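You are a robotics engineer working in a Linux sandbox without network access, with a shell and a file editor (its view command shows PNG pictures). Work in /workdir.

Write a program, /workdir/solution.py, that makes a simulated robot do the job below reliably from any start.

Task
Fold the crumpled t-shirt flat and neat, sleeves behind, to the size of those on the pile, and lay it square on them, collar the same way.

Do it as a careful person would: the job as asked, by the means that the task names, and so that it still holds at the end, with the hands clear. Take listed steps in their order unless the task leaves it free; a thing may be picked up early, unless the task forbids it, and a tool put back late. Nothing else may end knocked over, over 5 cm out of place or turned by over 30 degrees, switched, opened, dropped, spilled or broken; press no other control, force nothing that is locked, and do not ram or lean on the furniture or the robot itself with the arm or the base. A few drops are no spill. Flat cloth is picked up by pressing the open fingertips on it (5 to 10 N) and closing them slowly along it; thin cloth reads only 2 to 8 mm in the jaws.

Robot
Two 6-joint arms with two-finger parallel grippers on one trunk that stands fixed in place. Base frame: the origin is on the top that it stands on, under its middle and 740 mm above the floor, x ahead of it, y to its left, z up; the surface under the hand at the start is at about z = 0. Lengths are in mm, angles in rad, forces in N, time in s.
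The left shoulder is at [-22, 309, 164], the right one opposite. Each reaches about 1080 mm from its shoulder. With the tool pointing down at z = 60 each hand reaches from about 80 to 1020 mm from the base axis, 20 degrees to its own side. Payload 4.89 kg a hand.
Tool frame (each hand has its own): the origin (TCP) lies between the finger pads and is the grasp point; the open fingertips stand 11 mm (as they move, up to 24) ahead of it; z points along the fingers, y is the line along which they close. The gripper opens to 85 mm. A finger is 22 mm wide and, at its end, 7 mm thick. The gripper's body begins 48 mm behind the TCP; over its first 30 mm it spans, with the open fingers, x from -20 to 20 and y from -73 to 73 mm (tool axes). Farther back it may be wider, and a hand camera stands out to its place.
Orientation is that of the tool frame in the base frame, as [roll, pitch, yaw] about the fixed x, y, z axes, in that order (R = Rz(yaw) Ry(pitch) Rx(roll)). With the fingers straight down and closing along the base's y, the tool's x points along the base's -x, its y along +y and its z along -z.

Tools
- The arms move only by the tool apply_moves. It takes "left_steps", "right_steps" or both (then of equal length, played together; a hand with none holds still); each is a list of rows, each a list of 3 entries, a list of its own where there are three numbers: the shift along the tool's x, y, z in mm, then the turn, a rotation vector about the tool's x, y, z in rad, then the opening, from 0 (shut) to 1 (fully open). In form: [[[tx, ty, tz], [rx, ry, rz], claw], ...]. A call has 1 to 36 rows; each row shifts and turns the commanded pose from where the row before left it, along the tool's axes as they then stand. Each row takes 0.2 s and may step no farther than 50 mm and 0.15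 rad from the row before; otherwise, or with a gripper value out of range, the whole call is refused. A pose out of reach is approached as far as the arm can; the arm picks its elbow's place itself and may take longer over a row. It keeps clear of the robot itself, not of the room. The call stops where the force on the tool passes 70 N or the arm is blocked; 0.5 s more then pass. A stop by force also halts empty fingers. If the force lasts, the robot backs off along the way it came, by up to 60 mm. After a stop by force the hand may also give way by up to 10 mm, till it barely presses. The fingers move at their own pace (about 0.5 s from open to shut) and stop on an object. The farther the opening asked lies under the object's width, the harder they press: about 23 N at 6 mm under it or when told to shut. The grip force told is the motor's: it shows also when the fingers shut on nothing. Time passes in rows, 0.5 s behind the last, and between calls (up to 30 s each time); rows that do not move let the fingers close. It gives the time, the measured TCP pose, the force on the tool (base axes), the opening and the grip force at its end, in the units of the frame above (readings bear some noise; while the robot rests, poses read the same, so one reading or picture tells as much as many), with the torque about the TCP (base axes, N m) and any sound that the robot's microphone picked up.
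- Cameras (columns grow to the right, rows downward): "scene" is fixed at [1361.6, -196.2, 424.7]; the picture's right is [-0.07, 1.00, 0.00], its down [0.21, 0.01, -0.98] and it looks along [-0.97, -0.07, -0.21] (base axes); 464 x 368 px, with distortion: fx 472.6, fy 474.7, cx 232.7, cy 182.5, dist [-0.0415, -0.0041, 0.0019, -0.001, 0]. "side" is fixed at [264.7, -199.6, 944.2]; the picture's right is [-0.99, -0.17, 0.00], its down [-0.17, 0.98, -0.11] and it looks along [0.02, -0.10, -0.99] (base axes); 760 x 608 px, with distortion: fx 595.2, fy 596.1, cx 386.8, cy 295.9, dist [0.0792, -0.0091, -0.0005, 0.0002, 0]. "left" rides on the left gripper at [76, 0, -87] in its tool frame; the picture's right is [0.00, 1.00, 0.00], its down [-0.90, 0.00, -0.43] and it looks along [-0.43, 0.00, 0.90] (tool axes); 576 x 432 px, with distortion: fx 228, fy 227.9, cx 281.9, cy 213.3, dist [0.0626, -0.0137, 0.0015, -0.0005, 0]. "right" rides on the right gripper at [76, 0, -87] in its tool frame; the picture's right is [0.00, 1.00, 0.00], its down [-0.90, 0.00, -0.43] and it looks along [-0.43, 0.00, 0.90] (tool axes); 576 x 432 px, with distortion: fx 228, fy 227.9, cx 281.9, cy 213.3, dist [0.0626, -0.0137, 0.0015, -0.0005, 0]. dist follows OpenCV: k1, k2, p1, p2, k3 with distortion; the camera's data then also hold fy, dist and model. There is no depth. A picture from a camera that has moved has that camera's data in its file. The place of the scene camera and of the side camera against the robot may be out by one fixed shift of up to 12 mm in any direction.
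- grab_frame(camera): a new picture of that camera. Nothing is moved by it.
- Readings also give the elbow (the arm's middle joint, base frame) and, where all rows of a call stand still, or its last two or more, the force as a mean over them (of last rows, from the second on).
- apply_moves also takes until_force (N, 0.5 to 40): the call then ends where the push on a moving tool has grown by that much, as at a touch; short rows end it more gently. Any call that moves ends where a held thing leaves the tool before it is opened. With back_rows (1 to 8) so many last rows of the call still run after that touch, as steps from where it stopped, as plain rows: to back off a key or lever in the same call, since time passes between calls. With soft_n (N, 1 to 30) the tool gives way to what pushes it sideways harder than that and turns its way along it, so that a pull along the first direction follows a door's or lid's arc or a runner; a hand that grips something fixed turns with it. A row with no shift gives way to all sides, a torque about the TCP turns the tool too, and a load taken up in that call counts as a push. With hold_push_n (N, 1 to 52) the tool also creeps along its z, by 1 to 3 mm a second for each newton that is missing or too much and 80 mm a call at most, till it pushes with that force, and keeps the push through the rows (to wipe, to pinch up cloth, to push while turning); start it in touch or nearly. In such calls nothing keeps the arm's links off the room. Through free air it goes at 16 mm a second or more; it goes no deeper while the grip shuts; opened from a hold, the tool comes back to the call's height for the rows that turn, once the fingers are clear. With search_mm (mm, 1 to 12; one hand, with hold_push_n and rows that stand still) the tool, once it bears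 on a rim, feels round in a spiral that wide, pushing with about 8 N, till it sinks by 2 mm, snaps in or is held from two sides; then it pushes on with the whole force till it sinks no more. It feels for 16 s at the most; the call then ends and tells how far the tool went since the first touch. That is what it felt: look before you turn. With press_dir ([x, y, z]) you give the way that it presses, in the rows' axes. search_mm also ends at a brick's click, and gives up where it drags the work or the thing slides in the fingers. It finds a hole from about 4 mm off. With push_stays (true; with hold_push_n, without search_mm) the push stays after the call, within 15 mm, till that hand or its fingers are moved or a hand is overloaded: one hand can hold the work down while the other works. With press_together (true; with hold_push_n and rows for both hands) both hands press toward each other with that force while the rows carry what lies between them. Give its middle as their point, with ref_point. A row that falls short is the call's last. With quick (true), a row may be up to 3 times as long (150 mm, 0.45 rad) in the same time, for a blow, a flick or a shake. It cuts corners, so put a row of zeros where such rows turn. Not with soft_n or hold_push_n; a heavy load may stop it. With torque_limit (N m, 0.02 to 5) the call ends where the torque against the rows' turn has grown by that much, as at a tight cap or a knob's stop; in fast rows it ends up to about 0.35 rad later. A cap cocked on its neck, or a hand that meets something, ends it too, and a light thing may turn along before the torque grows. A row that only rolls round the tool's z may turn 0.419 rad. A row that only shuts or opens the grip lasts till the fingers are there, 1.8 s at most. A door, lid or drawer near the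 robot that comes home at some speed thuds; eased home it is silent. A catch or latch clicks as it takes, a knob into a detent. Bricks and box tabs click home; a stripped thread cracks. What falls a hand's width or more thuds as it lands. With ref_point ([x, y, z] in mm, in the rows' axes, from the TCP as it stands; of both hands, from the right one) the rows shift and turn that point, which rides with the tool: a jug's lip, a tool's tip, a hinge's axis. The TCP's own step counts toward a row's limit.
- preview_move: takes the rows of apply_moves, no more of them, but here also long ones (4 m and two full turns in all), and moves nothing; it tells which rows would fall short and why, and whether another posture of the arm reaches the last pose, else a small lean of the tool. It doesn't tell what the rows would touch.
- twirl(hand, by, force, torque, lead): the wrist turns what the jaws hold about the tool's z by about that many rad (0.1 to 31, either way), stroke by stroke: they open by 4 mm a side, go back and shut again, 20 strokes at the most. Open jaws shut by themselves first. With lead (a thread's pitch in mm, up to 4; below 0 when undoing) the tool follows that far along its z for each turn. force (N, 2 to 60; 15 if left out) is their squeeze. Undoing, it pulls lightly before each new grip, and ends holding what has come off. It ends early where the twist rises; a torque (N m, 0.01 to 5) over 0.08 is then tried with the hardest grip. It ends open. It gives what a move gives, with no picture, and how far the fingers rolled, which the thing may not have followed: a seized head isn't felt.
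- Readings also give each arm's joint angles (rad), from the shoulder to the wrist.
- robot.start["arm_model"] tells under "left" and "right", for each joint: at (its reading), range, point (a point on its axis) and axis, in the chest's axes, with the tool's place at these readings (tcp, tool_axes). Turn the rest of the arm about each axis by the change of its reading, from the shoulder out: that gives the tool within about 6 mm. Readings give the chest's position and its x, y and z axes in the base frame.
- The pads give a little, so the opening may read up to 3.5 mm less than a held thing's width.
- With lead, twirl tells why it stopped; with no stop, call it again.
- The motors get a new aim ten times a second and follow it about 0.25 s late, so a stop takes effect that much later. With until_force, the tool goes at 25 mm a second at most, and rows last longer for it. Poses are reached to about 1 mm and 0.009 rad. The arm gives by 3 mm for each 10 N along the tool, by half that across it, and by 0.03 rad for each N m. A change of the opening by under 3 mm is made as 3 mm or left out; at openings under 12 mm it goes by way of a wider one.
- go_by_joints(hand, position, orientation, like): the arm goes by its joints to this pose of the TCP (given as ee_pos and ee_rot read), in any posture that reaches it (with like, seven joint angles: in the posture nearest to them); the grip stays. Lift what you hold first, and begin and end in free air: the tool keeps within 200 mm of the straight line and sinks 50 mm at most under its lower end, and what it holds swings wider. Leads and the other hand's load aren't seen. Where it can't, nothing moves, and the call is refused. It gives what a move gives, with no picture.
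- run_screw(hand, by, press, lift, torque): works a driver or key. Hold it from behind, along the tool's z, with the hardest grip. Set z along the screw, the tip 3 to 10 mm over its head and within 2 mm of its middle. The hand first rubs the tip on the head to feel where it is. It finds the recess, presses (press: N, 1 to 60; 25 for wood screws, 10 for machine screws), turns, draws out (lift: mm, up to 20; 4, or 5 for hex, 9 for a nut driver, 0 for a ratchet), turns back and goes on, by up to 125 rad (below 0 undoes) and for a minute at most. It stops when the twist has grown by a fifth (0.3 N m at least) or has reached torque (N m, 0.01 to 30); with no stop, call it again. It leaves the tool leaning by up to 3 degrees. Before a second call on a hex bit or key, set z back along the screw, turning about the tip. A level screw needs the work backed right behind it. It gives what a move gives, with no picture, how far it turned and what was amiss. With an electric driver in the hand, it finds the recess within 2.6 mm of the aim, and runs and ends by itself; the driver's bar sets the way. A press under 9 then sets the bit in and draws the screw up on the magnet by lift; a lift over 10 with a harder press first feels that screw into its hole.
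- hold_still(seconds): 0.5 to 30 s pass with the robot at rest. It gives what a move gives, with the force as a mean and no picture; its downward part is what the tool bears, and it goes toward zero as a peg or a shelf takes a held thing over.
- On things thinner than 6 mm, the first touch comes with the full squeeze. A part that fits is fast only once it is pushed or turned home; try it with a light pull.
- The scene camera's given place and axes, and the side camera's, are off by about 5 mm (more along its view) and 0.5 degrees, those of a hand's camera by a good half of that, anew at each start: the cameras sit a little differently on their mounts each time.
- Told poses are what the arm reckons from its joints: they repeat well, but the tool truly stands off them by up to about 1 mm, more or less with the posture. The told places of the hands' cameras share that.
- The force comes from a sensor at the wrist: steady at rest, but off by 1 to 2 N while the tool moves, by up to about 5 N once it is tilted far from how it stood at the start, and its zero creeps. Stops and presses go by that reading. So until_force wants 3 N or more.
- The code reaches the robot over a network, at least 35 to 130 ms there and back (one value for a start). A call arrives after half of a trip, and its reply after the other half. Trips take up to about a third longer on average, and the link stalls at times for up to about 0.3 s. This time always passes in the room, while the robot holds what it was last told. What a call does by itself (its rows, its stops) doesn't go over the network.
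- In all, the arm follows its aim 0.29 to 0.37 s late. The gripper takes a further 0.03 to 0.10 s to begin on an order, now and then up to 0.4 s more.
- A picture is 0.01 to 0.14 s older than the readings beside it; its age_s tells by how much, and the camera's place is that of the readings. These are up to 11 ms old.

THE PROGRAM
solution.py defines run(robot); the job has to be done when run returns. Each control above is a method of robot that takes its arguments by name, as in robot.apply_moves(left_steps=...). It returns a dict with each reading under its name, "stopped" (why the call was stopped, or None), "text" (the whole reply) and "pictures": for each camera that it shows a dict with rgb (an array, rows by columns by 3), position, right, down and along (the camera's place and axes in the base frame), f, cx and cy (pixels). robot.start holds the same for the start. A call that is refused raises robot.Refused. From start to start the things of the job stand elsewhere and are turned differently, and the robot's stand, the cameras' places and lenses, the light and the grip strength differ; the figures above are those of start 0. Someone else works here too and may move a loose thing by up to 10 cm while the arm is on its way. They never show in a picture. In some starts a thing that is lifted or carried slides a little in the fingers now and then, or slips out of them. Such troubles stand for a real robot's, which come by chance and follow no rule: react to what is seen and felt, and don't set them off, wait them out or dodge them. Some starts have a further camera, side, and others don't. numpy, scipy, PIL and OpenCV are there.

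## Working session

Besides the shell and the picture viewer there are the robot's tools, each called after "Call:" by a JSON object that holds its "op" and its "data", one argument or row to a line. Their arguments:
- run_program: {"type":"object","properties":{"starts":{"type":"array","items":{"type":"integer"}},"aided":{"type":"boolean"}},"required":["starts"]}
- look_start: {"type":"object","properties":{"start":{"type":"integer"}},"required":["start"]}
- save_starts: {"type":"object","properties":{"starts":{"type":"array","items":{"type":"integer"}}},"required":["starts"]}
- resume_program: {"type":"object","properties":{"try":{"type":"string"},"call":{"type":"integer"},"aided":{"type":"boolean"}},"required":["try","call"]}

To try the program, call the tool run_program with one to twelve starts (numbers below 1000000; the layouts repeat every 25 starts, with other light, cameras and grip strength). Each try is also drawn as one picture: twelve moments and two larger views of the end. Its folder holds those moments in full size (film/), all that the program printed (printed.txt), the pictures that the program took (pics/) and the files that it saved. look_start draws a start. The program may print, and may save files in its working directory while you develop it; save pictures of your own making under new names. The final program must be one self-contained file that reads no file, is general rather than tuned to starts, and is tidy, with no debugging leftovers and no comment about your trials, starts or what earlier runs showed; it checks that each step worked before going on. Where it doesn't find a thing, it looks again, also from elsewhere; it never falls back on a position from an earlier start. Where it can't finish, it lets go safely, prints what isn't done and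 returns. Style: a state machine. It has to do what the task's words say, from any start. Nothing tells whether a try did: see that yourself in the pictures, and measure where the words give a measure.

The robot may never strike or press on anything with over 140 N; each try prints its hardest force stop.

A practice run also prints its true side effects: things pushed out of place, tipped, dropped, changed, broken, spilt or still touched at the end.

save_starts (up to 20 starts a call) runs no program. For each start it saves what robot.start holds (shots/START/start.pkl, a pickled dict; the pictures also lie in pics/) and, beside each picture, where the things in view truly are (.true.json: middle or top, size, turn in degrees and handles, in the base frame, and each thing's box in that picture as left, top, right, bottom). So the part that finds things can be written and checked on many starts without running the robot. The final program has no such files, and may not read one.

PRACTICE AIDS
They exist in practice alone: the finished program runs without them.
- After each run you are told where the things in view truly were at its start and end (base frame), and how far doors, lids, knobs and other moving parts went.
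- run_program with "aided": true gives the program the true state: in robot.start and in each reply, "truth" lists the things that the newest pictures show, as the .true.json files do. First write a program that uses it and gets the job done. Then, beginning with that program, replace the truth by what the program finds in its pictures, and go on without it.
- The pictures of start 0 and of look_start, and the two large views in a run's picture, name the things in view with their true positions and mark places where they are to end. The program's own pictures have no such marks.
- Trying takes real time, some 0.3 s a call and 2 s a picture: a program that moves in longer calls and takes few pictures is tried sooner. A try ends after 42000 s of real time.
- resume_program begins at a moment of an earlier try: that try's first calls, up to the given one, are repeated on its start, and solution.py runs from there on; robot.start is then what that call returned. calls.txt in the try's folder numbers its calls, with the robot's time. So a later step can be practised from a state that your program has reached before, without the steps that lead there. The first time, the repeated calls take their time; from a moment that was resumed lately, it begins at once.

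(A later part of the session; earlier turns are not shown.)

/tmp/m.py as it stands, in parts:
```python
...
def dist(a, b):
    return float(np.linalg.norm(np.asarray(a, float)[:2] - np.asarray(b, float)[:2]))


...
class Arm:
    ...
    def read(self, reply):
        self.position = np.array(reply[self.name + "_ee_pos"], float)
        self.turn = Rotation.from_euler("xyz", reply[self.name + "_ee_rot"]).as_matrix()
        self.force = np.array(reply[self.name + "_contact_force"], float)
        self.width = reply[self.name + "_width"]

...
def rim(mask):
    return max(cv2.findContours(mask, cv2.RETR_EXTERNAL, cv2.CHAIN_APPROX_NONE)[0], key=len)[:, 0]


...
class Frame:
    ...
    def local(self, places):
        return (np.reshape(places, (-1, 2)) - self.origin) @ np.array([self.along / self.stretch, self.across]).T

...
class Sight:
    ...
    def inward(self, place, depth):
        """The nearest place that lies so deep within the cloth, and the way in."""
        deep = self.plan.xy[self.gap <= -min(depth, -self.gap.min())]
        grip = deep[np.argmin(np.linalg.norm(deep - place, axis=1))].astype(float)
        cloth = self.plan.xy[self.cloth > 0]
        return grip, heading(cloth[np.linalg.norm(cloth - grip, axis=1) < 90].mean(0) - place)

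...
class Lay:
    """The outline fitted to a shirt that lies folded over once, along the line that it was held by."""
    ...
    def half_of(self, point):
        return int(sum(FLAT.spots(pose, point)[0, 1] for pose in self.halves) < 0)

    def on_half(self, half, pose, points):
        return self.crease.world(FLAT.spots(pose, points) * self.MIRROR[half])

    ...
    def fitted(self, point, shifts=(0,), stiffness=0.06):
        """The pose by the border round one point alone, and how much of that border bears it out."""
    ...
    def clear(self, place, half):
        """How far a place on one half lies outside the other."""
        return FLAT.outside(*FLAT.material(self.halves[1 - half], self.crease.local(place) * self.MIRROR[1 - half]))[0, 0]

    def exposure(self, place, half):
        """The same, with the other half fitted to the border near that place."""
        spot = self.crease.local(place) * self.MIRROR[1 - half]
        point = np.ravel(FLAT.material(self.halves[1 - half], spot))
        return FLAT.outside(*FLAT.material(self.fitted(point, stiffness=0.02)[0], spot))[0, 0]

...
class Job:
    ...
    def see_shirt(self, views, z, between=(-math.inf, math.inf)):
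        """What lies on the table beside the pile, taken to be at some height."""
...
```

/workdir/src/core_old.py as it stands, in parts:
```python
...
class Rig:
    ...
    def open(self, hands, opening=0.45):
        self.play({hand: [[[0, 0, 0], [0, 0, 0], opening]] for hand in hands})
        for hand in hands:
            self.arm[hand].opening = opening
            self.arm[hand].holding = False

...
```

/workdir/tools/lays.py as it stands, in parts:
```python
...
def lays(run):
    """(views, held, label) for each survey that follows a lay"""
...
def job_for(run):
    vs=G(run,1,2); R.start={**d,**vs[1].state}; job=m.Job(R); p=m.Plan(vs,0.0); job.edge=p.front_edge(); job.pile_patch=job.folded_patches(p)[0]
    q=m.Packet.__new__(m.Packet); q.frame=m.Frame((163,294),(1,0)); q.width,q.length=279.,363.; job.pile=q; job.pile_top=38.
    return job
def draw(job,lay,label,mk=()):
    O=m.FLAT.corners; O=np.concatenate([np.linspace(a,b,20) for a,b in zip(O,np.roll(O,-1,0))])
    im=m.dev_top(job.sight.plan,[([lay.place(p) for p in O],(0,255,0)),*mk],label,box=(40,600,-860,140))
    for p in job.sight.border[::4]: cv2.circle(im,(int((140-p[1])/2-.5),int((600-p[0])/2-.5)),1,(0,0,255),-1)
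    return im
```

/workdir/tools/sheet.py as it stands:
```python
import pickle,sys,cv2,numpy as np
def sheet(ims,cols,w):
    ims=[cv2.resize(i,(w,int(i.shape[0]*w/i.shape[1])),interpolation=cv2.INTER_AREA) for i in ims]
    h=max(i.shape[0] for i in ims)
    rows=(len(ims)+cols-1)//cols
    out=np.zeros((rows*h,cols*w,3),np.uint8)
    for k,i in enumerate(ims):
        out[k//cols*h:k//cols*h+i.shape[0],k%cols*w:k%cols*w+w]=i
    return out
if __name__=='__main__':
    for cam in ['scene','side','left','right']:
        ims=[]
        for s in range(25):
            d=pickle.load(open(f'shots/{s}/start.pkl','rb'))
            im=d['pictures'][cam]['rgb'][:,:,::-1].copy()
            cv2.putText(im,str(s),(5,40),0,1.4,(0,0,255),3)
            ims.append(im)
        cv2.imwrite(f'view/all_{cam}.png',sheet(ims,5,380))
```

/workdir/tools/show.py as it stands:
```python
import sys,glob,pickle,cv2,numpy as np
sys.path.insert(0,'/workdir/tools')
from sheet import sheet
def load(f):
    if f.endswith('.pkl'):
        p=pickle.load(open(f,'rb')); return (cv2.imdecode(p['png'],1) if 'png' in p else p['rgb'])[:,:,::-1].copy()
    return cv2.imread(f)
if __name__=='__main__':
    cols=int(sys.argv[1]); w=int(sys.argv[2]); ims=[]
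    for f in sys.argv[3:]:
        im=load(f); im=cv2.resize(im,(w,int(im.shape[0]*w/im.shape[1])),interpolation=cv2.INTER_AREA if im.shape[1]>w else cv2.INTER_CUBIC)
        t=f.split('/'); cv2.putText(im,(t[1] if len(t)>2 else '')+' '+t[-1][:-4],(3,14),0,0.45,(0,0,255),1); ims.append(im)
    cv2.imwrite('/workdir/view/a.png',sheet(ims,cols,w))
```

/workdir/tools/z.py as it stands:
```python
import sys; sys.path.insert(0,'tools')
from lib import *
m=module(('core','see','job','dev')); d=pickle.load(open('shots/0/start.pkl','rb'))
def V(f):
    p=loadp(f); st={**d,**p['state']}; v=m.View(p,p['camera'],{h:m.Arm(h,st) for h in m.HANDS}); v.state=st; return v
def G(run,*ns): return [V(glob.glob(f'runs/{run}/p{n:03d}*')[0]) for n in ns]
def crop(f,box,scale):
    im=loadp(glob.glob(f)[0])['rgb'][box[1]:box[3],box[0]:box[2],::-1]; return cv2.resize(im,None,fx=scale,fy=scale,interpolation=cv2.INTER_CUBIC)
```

View /workdir/view/a.png

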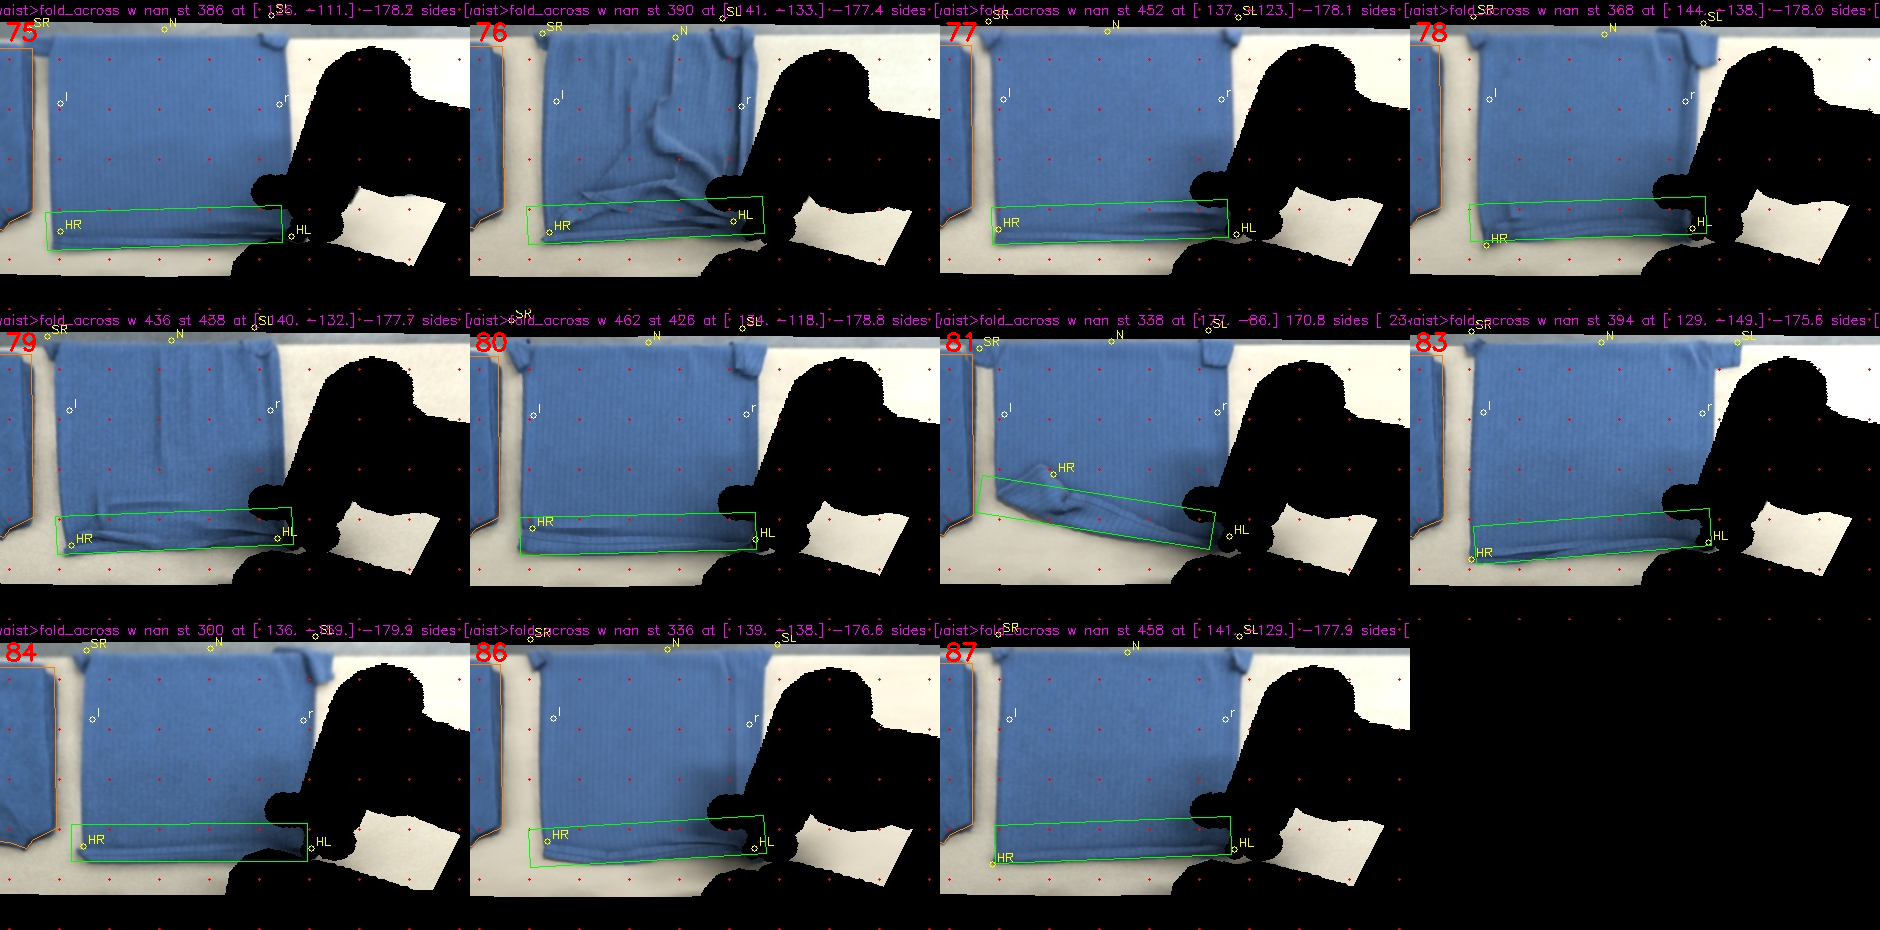

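View /workdir/view/b.png

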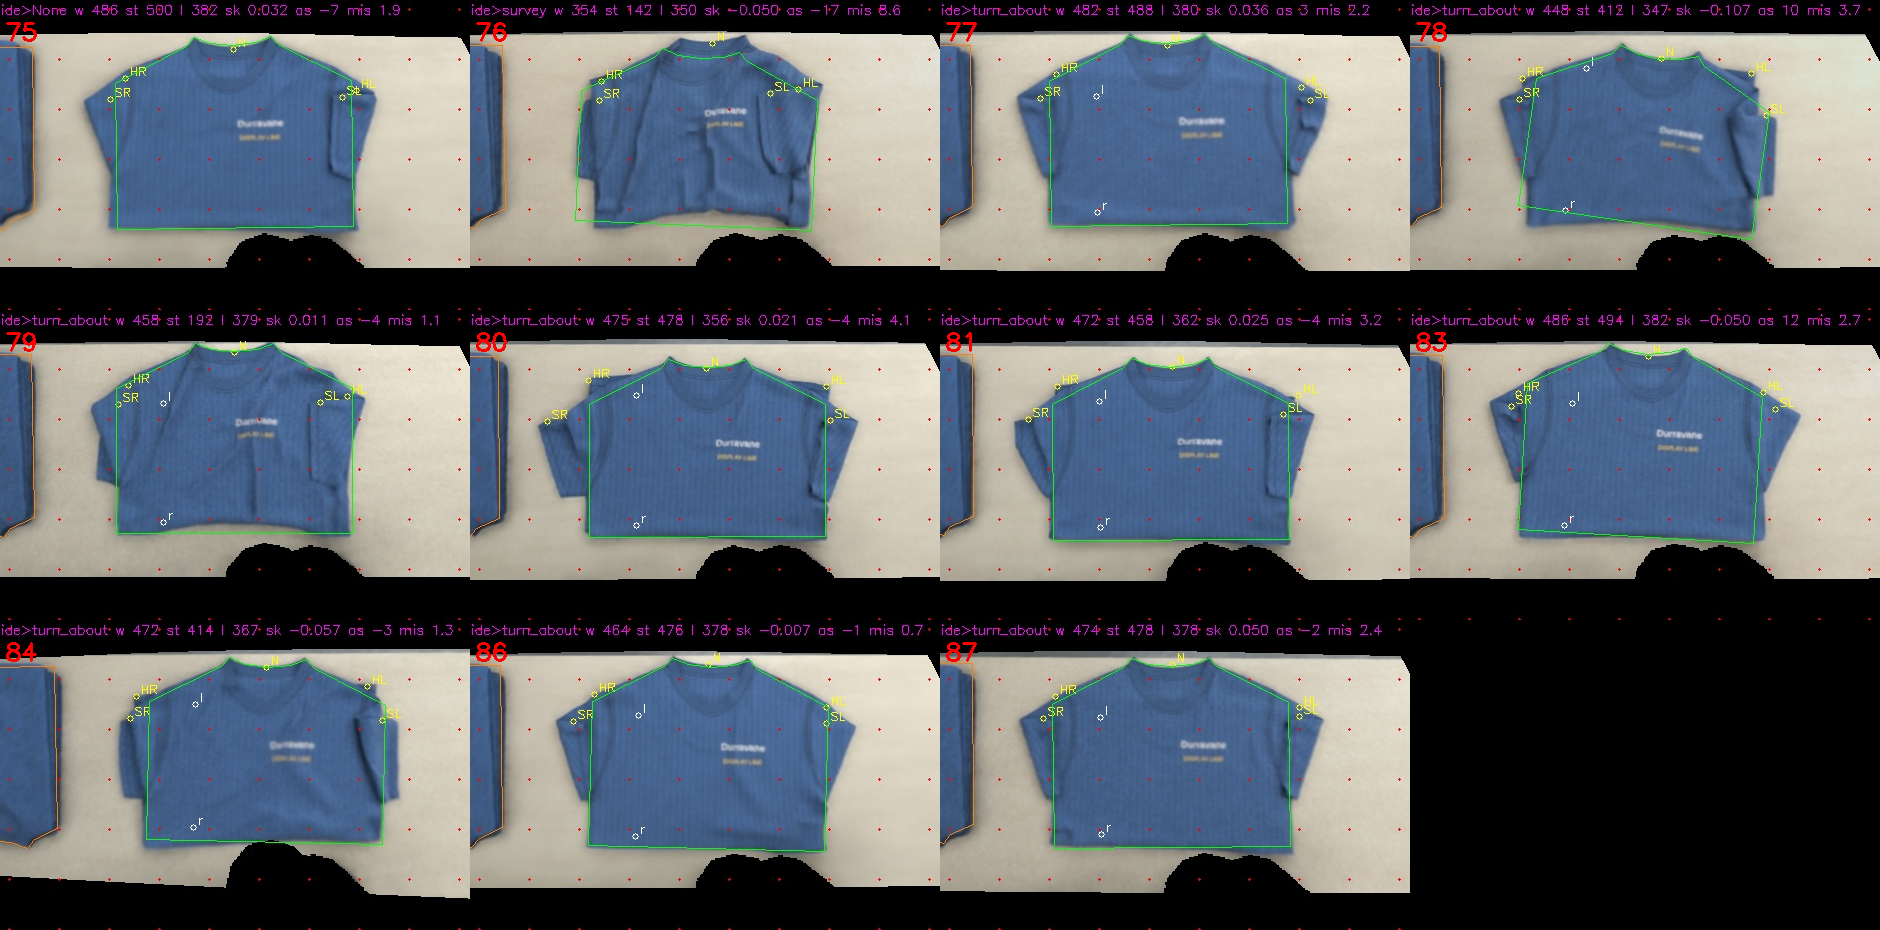

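```bash
cd /workdir && cat tools/t33.py; python3 - <<'E'
import glob,re,cv2,sys
sys.path.insert(0,'tools')
from sheet import sheet
ims=[]
for s in (75,76,77,78,79,80,81,83,84,85,86,87):
    log=open(f'runs/023_start{s}/log.txt').read()
    for n in re.findall(r'\n\s+(\d+) t=[\d.]+ survey>\w+ mis',log):
        if s==76 and int(n)>3: continue
        im=cv2.imread(f'runs/023_start{s}/v{int(n):02d}.jpg')[:,150:620]
        cv2.putText(im,str(s),(5,40),0,0.8,(0,0,255),2); ims.append(im)
cv2.imwrite(f'view/b.png',sheet(ims,4,470))
E
python3 tools/show.py 4 460 runs/023_start{80,81,84,86}/p*_inspect_right.pkl runs/023_start{81,84,86,87}/p*_inspect_scene.pkl; grep -A22 'take_corners at' runs/023_start86/log.txt | cut -c1-170
```

```text
exec(open('tools/lays.py').read())
ims=[]
for run in sys.argv[1:]:
    job=job_for(run)
    for pics,ends,lab in lays(run):
        vs=G(run,*pics); job.see_shirt(vs,4.0)
        for a in job.rig.arm.values(): a.read(vs[1].state); a.pose=m.pose_of(a.position,a.turn,0.)
        # as if laid 85 mm further left and 15 further in
        job.left.base=np.array([60+15,420-85,164.]); job.edge=job.edge
        job.lay=lay=m.Lay(job.sight,ends); job.missed=[]
        cp=job.can_pinch
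        job.can_pinch=lambda h,p,cp=cp: cp(h,p+[0,0,0,0,0,0]) if h=='right' else (p[0]<job.edge-18 and p[1]>-485 and np.linalg.norm(p[4:])<0.62 and abs(p[4:]@m.direction(p[3]+m.QUARTER))<0.1 and job.left.can_roll(p))
        how='bad' if lay.misfit>=0.5 else 'corners' if job.choose_corners() else 'shoulders' if job.choose_shoulders() else 'side' if job.choose_side() else 'none'
        job.can_pinch=cp
        t=[t for t in vs[1].state['truth'] if 'neck' in t][0]
        tips=[lay.hem_corner(s) for s in(1,-1)]
        mk=[(n,c,(0,255,255)) for n,c in zip(['HR','HL','SL','SR','N'],t['own_corners']+[t['neck']])]
        if how not in('bad','none'): mk+=[(h[0],p,(255,255,255)) for h,p in job.poses.items()]
        print(run,lab[:12],how,round(lay.misfit,2),'right',lay.right_side,'tips',[g.place.round().tolist() if g else None for g in tips],round(m.dist(tips[0].place,tips[1].place)) if all(tips) else '', [round(float(lay.exposure(job.sight.inward(g.place,18)[0],g.half))) for g in tips if g],{h:p.round(2).tolist() for h,p in job.poses.items()} if how in('corners','shoulders') else '', (job.span,job.drop) if how=='shoulders' else '', job.hem.local([p[:2] for p in job.poses.values()]).round().tolist() if how=='corners' else '')
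        ims.append(draw(job,lay,f'{run[-2:]} {how} {lay.right_side}',mk))
from sheet import sheet
cv2.imwrite('view/a.png',sheet(ims,4,500))
-- take_corners at call 28
#29 [ 1846] t=55.1 take_corners n=15  L[510 -350 27] w36.0 F[-0.1 -0.1 0.6] R[255 -662 28] w36.0 F[-0.2 0.1 1.3] 
#30 [ 2331] t=63.1 take_corners n=9 push L[511 -351 26] w3.3 F[-0.8 -0.6 6.6] R[256 -662 28] w0.0 F[-1.5 -0.4 6.2] 
#31 [ 2429] t=64.8 take_corners n=5  L[511 -351 26] w3.3 F[-1.0 -0.9 7.1] R[254 -654 29] w40.8 F[-0.2 0.2 0.5] 
#32 [ 2992] t=72.5 take_corners n=9 push L[511 -351 26] w3.3 F[-0.7 -0.6 6.9] R[254 -654 28] w2.1 F[-1.0 1.3 9.0] 
#33 [ 3109] t=74.1 take_corners n=5  L[511 -351 26] w3.3 F[-0.9 -0.7 6.3] R[252 -645 29] w45.9 F[0.0 -0.5 0.5] 
#34 [ 3354] t=78.2 take_corners n=10 push L[511 -351 26] w3.3 F[-1.0 -0.6 7.3] R[252 -645 27] w2.7 F[0.3 0.4 4.0] 
-- lay_by_hem at call 34
#35 [ 3528] t=81.3 lay_by_hem n=12  L[427 79 704] w3.3 F[-0.1 -1.7 0.0] R[434 -316 705] w2.7 F[-0.3 0.9 0.5] 
#36 [ 3577] t=82.2 lay_by_hem n=1  L[427 86 704] w3.3 F[-0.6 -2.5 -0.2] R[434 -324 705] w2.7 F[-0.5 2.1 0.3] 
#37 [ 3652] t=83.2 lay_by_hem n=1  L[428 91 704] w3.3 F[0.4 -3.4 0.0] R[434 -330 705] w2.7 F[-0.1 3.6 0.3] 
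#38 [ 3745] t=84.7 lay_by_hem n=4  L[597 92 703] w3.3 F[-0.3 -3.4 0.6] R[602 -331 706] w2.7 F[-0.3 3.0 2.1] 
#39 pic 9 scene lay_by_hem ([[612, 117, 687], [607, -349, 696], [708, -328, 160], [700, 63, 157], [668, -144, 53]], 0.14)
#40 [ 4046] t=90.3 lay_by_hem n=24  L[150 92 35] w3.3 F[1.1 -3.1 1.4] R[170 -330 35] w2.4 F[1.3 2.7 -1.1] 
#41 pic 10 scene lay_by_hem ([[151, 118, 9], [163, -349, 28], [572, -395, -97], [583, 98, -115], [564, -172, -213]], 0.58)
#42 pic 11 side lay_by_hem ([[151, 118, 9], [163, -349, 28], [573, -395, -97], [582, 98, -115], [565, -172, -213]], 0.58)
-- take_waist at call 42
#43 [ 4167] t=91.5 take_waist n=1  L[149 93 34] w36.0 F[0.1 0.0 0.1] R[170 -331 35] w2.4 F[0.6 0.3 -1.3] 
#44 [ 4374] t=94.2 take_waist n=10  L[318 -58 516] w36.0 F[-0.4 0.3 0.1] R[170 -331 35] w2.4 F[1.1 -0.2 -1.5] 
#45 pic 12 left take_waist ([[176, 65, 12], [162, -349, 29], [571, -395, -97], [580, 99, -115], [561, -175, -214]], 0.58)
#46 [ 4563] t=97.0 take_waist n=10  L[421 58 27] w36.0 F[-0.2 0.0 0.3] R[170 -331 35] w2.4 F[1.2 -0.1 -1.2] 
#47 [ 4824] t=99.7 take_waist n=9 push L[422 58 26] w2.4 F[-1.2 0.8 7.7] R[170 -331 35] w2.4 F[1.0 0.2 -1.5] 
#48 [ 4916] t=101.3 take_waist n=5  L[421 53 27] w41.7 F[0.3 0.0 0.1] R[170 -331 35] w2.4 F[1.2 0.0 -1.5] 
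```

View /workdir/view/b.png

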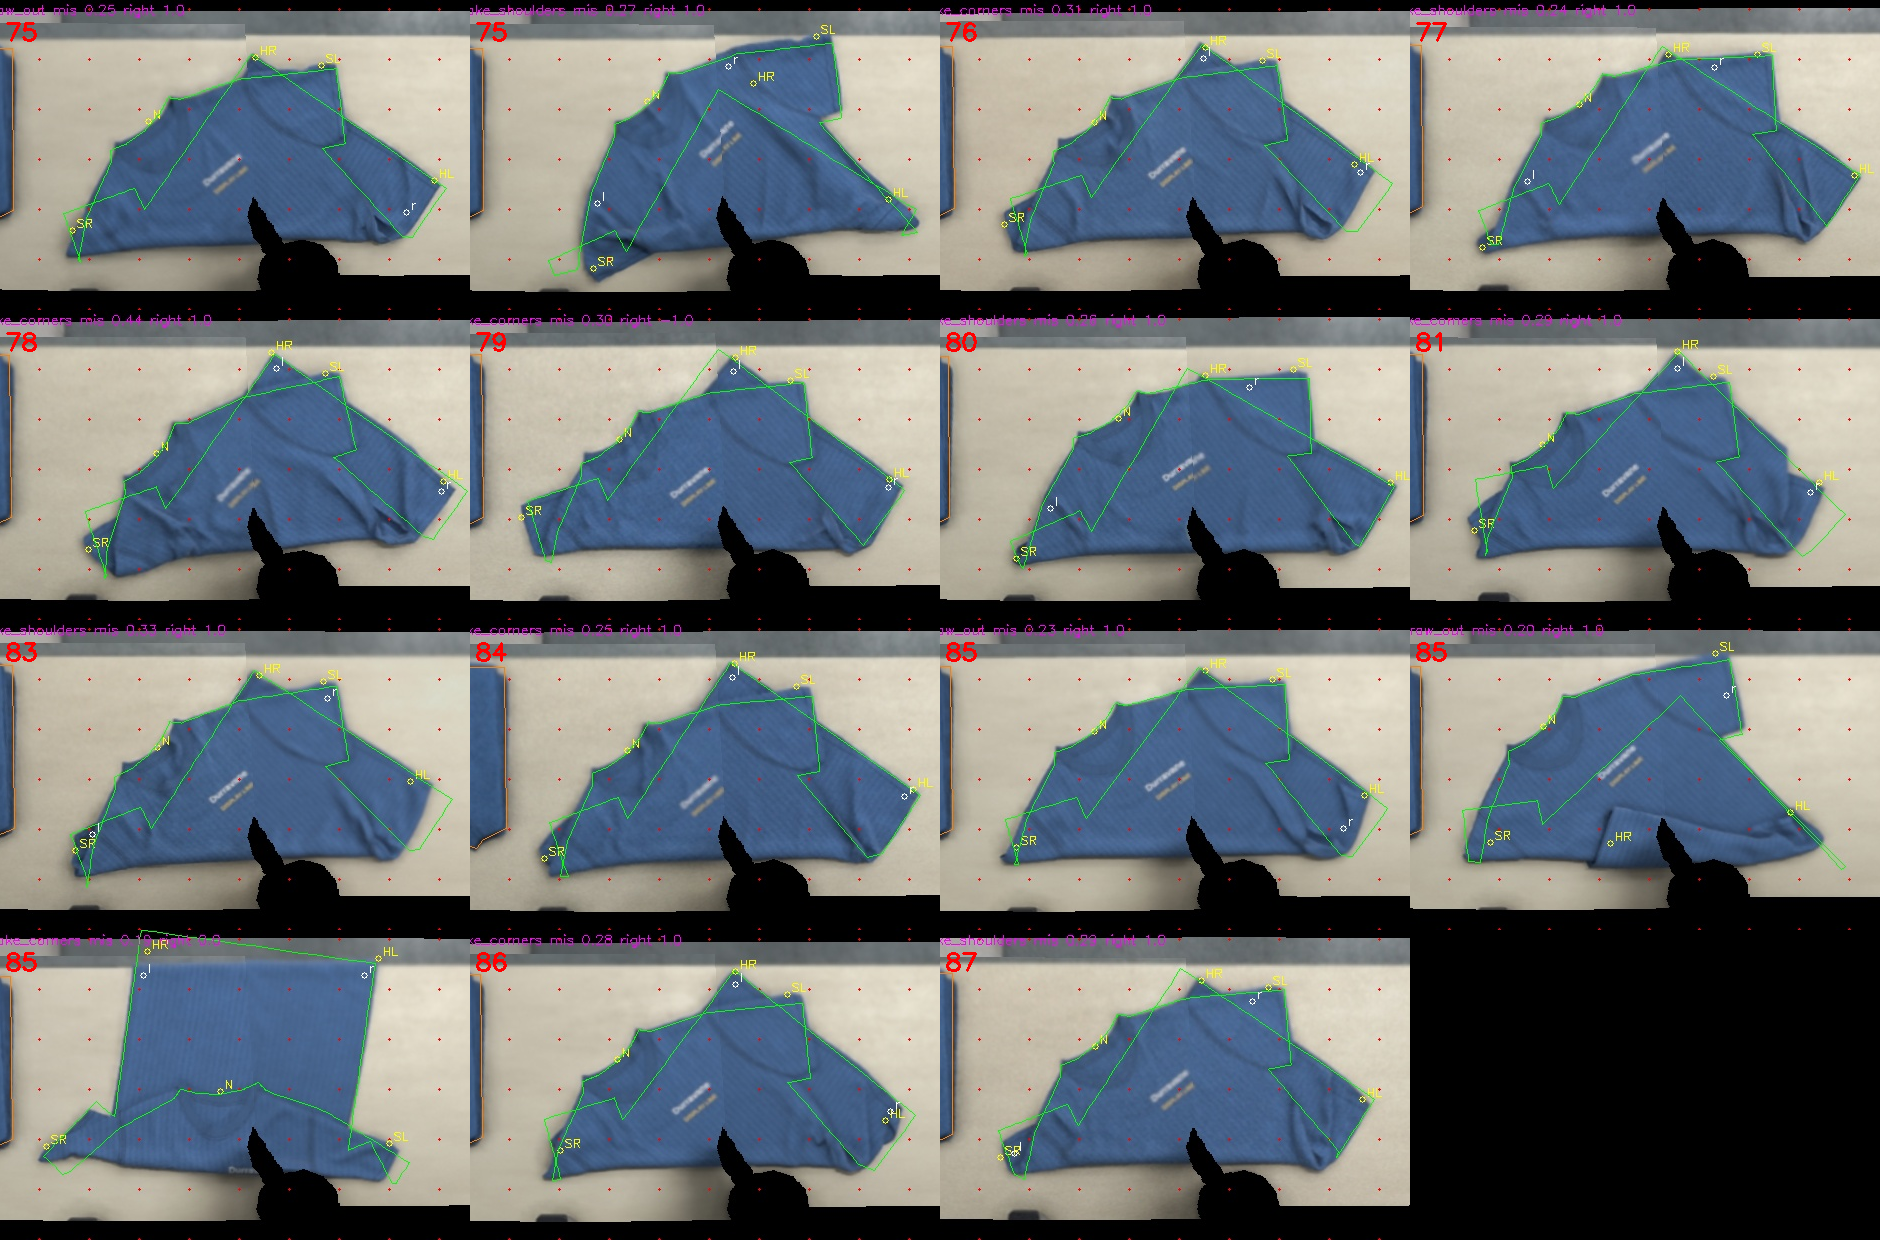

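View /workdir/view/a.png

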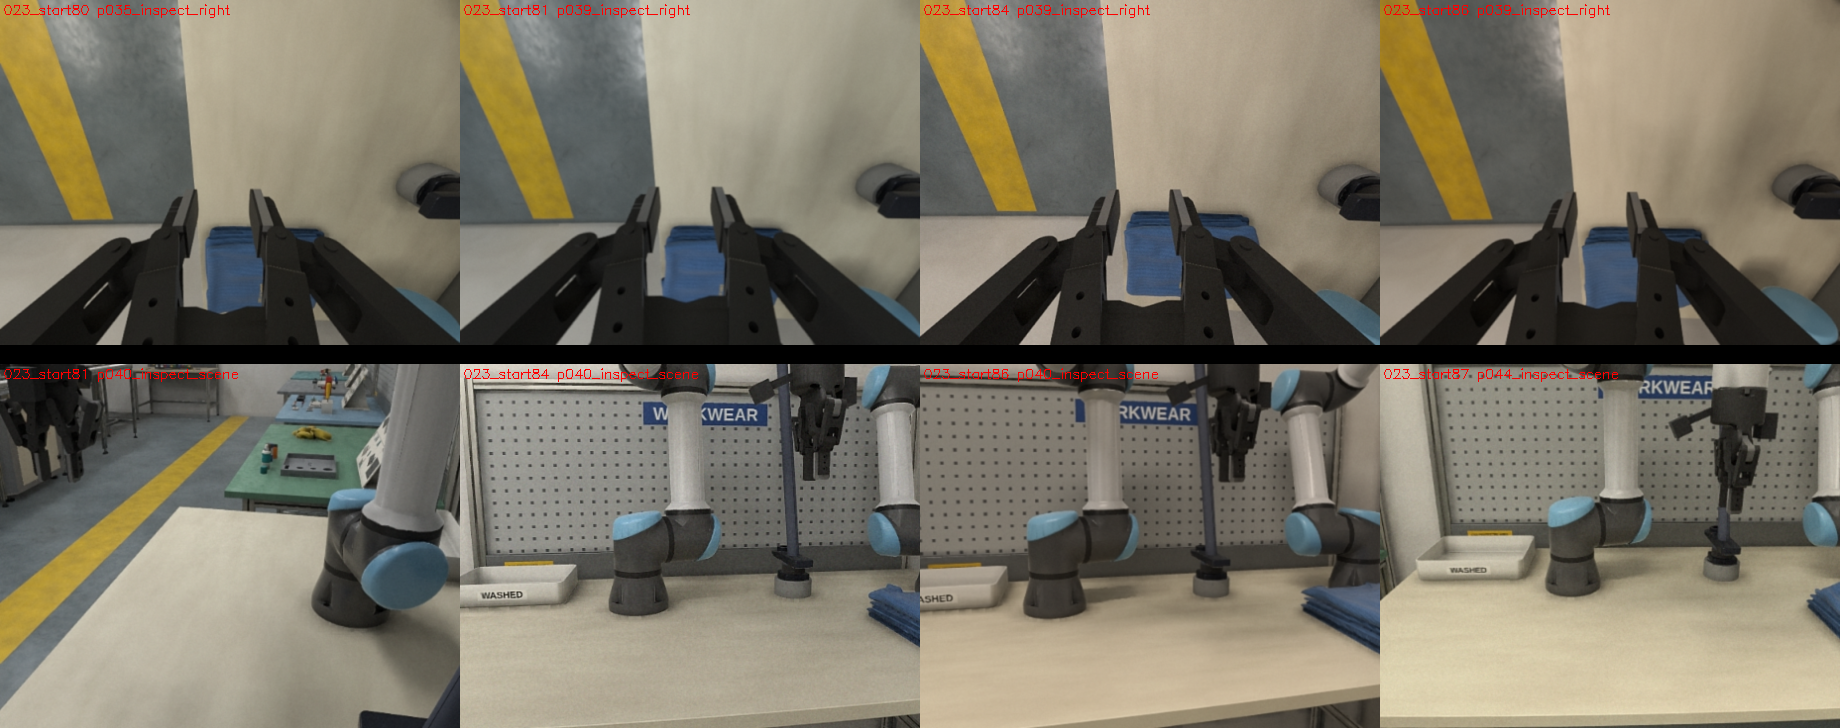

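```bash
cd /workdir && cat tools/lays.py; cat > tools/t41.py <<'E'
exec(open('tools/lays.py').read())
ims=[]
for run in sys.argv[1:]:
    job=job_for(run)
    for pics,ends,lab in list(lays(run))[:1]:
        vs=G(run,*pics); job.see_shirt(vs,4.0); S=job.sight
        lay=m.Lay(S,ends)
        out=[];mk=[]
        for side in (1,-1):
            pt=np.array([side*365,185.]); half=lay.half_of(pt)
            pose,sup=lay.fitted(pt)
            guess,within=lay.on_half(half,pose,[pt,pt-[side*0.99,-0.15]])
            if lay.crease.local(guess)[0,1]<150: continue
            near=S.rim[np.linalg.norm(S.rim-guess,axis=1)<60]
            if not len(near): continue
            tip=near[np.argmax(near@(guess-within))]
            g=S.inward(tip,13)[0]
            out.append((side,round(sup,2),round(m.dist(tip,guess)),'h',round(float(lay.exposure(tip,half))),'at13',round(float(lay.exposure(g,half))),round(float(lay.clear(g,half))),'d',round(m.dist(tip,g)),tip.round().tolist()))
            mk+=[('t',tip,(255,255,255)),('g',g,(0,255,255))]
        print(run,round(lay.misfit,2),lay.right_side,out)
        ims.append(draw(job,lay,f'{run[-2:]}',mk))
from sheet import sheet
cv2.imwrite('view/a.png',sheet(ims,5,380))
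E
python3 tools/t41.py 023_start{75,76,77,78,79,80,81,83,84,85,86,87} $(cd runs; ls -d 022_*)
```

```text
exec(open('tools/z.py').read())
import os,re,math
def lays(run):
    """(views, held, label) for each survey that follows a lay"""
    L=open(f'runs/{run}/log.txt').read().split('\n'); out=[]; ends=None; pics=[]
    for l in L:
        g=re.search(r'spread n=\d+ +L\[(\S+) (\S+) (\S+)\] w(\S+) .*R\[(\S+) (\S+) (\S+)\] w(\S+)',l)
        if g and float(g[3])<45 and float(g[4])<20 and ends is None: ends=np.array([[g[1],g[2]],[g[5],g[6]]],float)
        g=re.search(r'pic (\d+) \w+ survey',l)
        if g: pics.append(int(g[1]))
        if 'survey>' in l:
            if ends is not None: out.append((pics[-2:],ends,l.strip()))
            ends=None; pics=[]
    return out
class R: start={**d}
def job_for(run):
    vs=G(run,1,2); R.start={**d,**vs[1].state}; job=m.Job(R); p=m.Plan(vs,0.0); job.edge=p.front_edge(); job.pile_patch=job.folded_patches(p)[0]
    q=m.Packet.__new__(m.Packet); q.frame=m.Frame((163,294),(1,0)); q.width,q.length=279.,363.; job.pile=q; job.pile_top=38.
    return job
def draw(job,lay,label,mk=()):
    O=m.FLAT.corners; O=np.concatenate([np.linspace(a,b,20) for a,b in zip(O,np.roll(O,-1,0))])
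    im=m.dev_top(job.sight.plan,[([lay.place(p) for p in O],(0,255,0)),*mk],label,box=(40,600,-860,140))
    for p in job.sight.border[::4]: cv2.circle(im,(int((140-p[1])/2-.5),int((600-p[0])/2-.5)),1,(0,0,255),-1)
    return im
023_start75 0.25 1.0 [(-1, np.float64(0.66), 15, 'h', 73, 'at13', 58, 58, 'd', 14, [488.0, -486.0])]
023_start76 0.31 1.0 [(-1, np.float64(0.3), 21, 'h', 54, 'at13', 40, 42, 'd', 14, [494.0, -490.0])]
023_start77 0.24 1.0 [(-1, np.float64(0.92), 9, 'h', 91, 'at13', 82, 88, 'd', 14, [508.0, -538.0])]
023_start78 0.44 1.0 [(-1, np.float64(0.52), 5, 'h', 39, 'at13', 23, 24, 'd', 16, [490.0, -496.0])]
023_start79 0.3 -1.0 [(1, np.float64(0.57), 10, 'h', 44, 'at13', 30, 30, 'd', 13, [472.0, -482.0])]
023_start80 0.26 1.0 [(-1, np.float64(0.75), 11, 'h', 98, 'at13', 84, 90, 'd', 14, [486.0, -552.0])]
023_start81 0.29 -1.0 [(1, np.float64(0.4), 11, 'h', 25, 'at13', 11, 10, 'd', 13, [480.0, -446.0])]
023_start83 0.33 1.0 [(-1, np.float64(0.5), 22, 'h', 63, 'at13', 50, 49, 'd', 13, [490.0, -486.0])]
023_start84 0.26 1.0 [(-1, np.float64(0.57), 10, 'h', 45, 'at13', 32, 32, 'd', 13, [482.0, -494.0])]
023_start85 0.23 1.0 [(-1, np.float64(0.74), 6, 'h', 72, 'at13', 60, 60, 'd', 13, [488.0, -508.0])]
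023_start86 0.28 1.0 [(-1, np.float64(0.55), 9, 'h', 41, 'at13', 26, 25, 'd', 14, [486.0, -478.0])]
023_start87 0.29 1.0 [(-1, np.float64(0.79), 12, 'h', 73, 'at13', 59, 62, 'd', 14, [500.0, -500.0])]
022_start63 0.38 1.0 [(-1, np.float64(0.34), 23, 'h', 40, 'at13', 25, 26, 'd', 14, [504.0, -560.0])]
022_start64 0.26 1.0 [(-1, np.float64(0.27), 22, 'h', 23, 'at13', 9, 8, 'd', 14, [486.0, -550.0])]
022_start65 0.25 1.0 [(-1, np.float64(0.79), 9, 'h', 74, 'at13', 61, 59, 'd', 14, [508.0, -562.0])]
022_start66 0.38 1.0 [(-1, np.float64(0.66), 7, 'h', 52, 'at13', 37, 37, 'd', 14, [512.0, -576.0])]
022_start68 0.31 1.0 [(-1, np.float64(0.72), 12, 'h', 60, 'at13', 46, 46, 'd', 13, [518.0, -560.0])]
022_start69 0.28 1.0 [(-1, np.float64(0.52), 9, 'h', 37, 'at13', 22, 22, 'd', 14, [500.0, -546.0])]
022_start70 0.37 1.0 [(-1, np.float64(0.86), 10, 'h', 87, 'at13', 75, 80, 'd', 14, [514.0, -670.0])]
022_start71 0.26 1.0 [(-1, np.float64(0.84), 11, 'h', 78, 'at13', 64, 64, 'd', 14, [516.0, -578.0])]
022_start72 0.31 1.0 [(-1, np.float64(0.53), 7, 'h', 39, 'at13', 24, 23, 'd', 14, [492.0, -560.0])]
022_start73 0.23 -1.0 [(1, np.float64(0.42), 8, 'h', 28, 'at13', 15, 16, 'd', 13, [474.0, -540.0])]
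022_start74 0.34 -0.0 [(-1, np.float64(0.33), 24, 'h', 59, 'at13', 46, 55, 'd', 14, [420.0, -696.0])]
```

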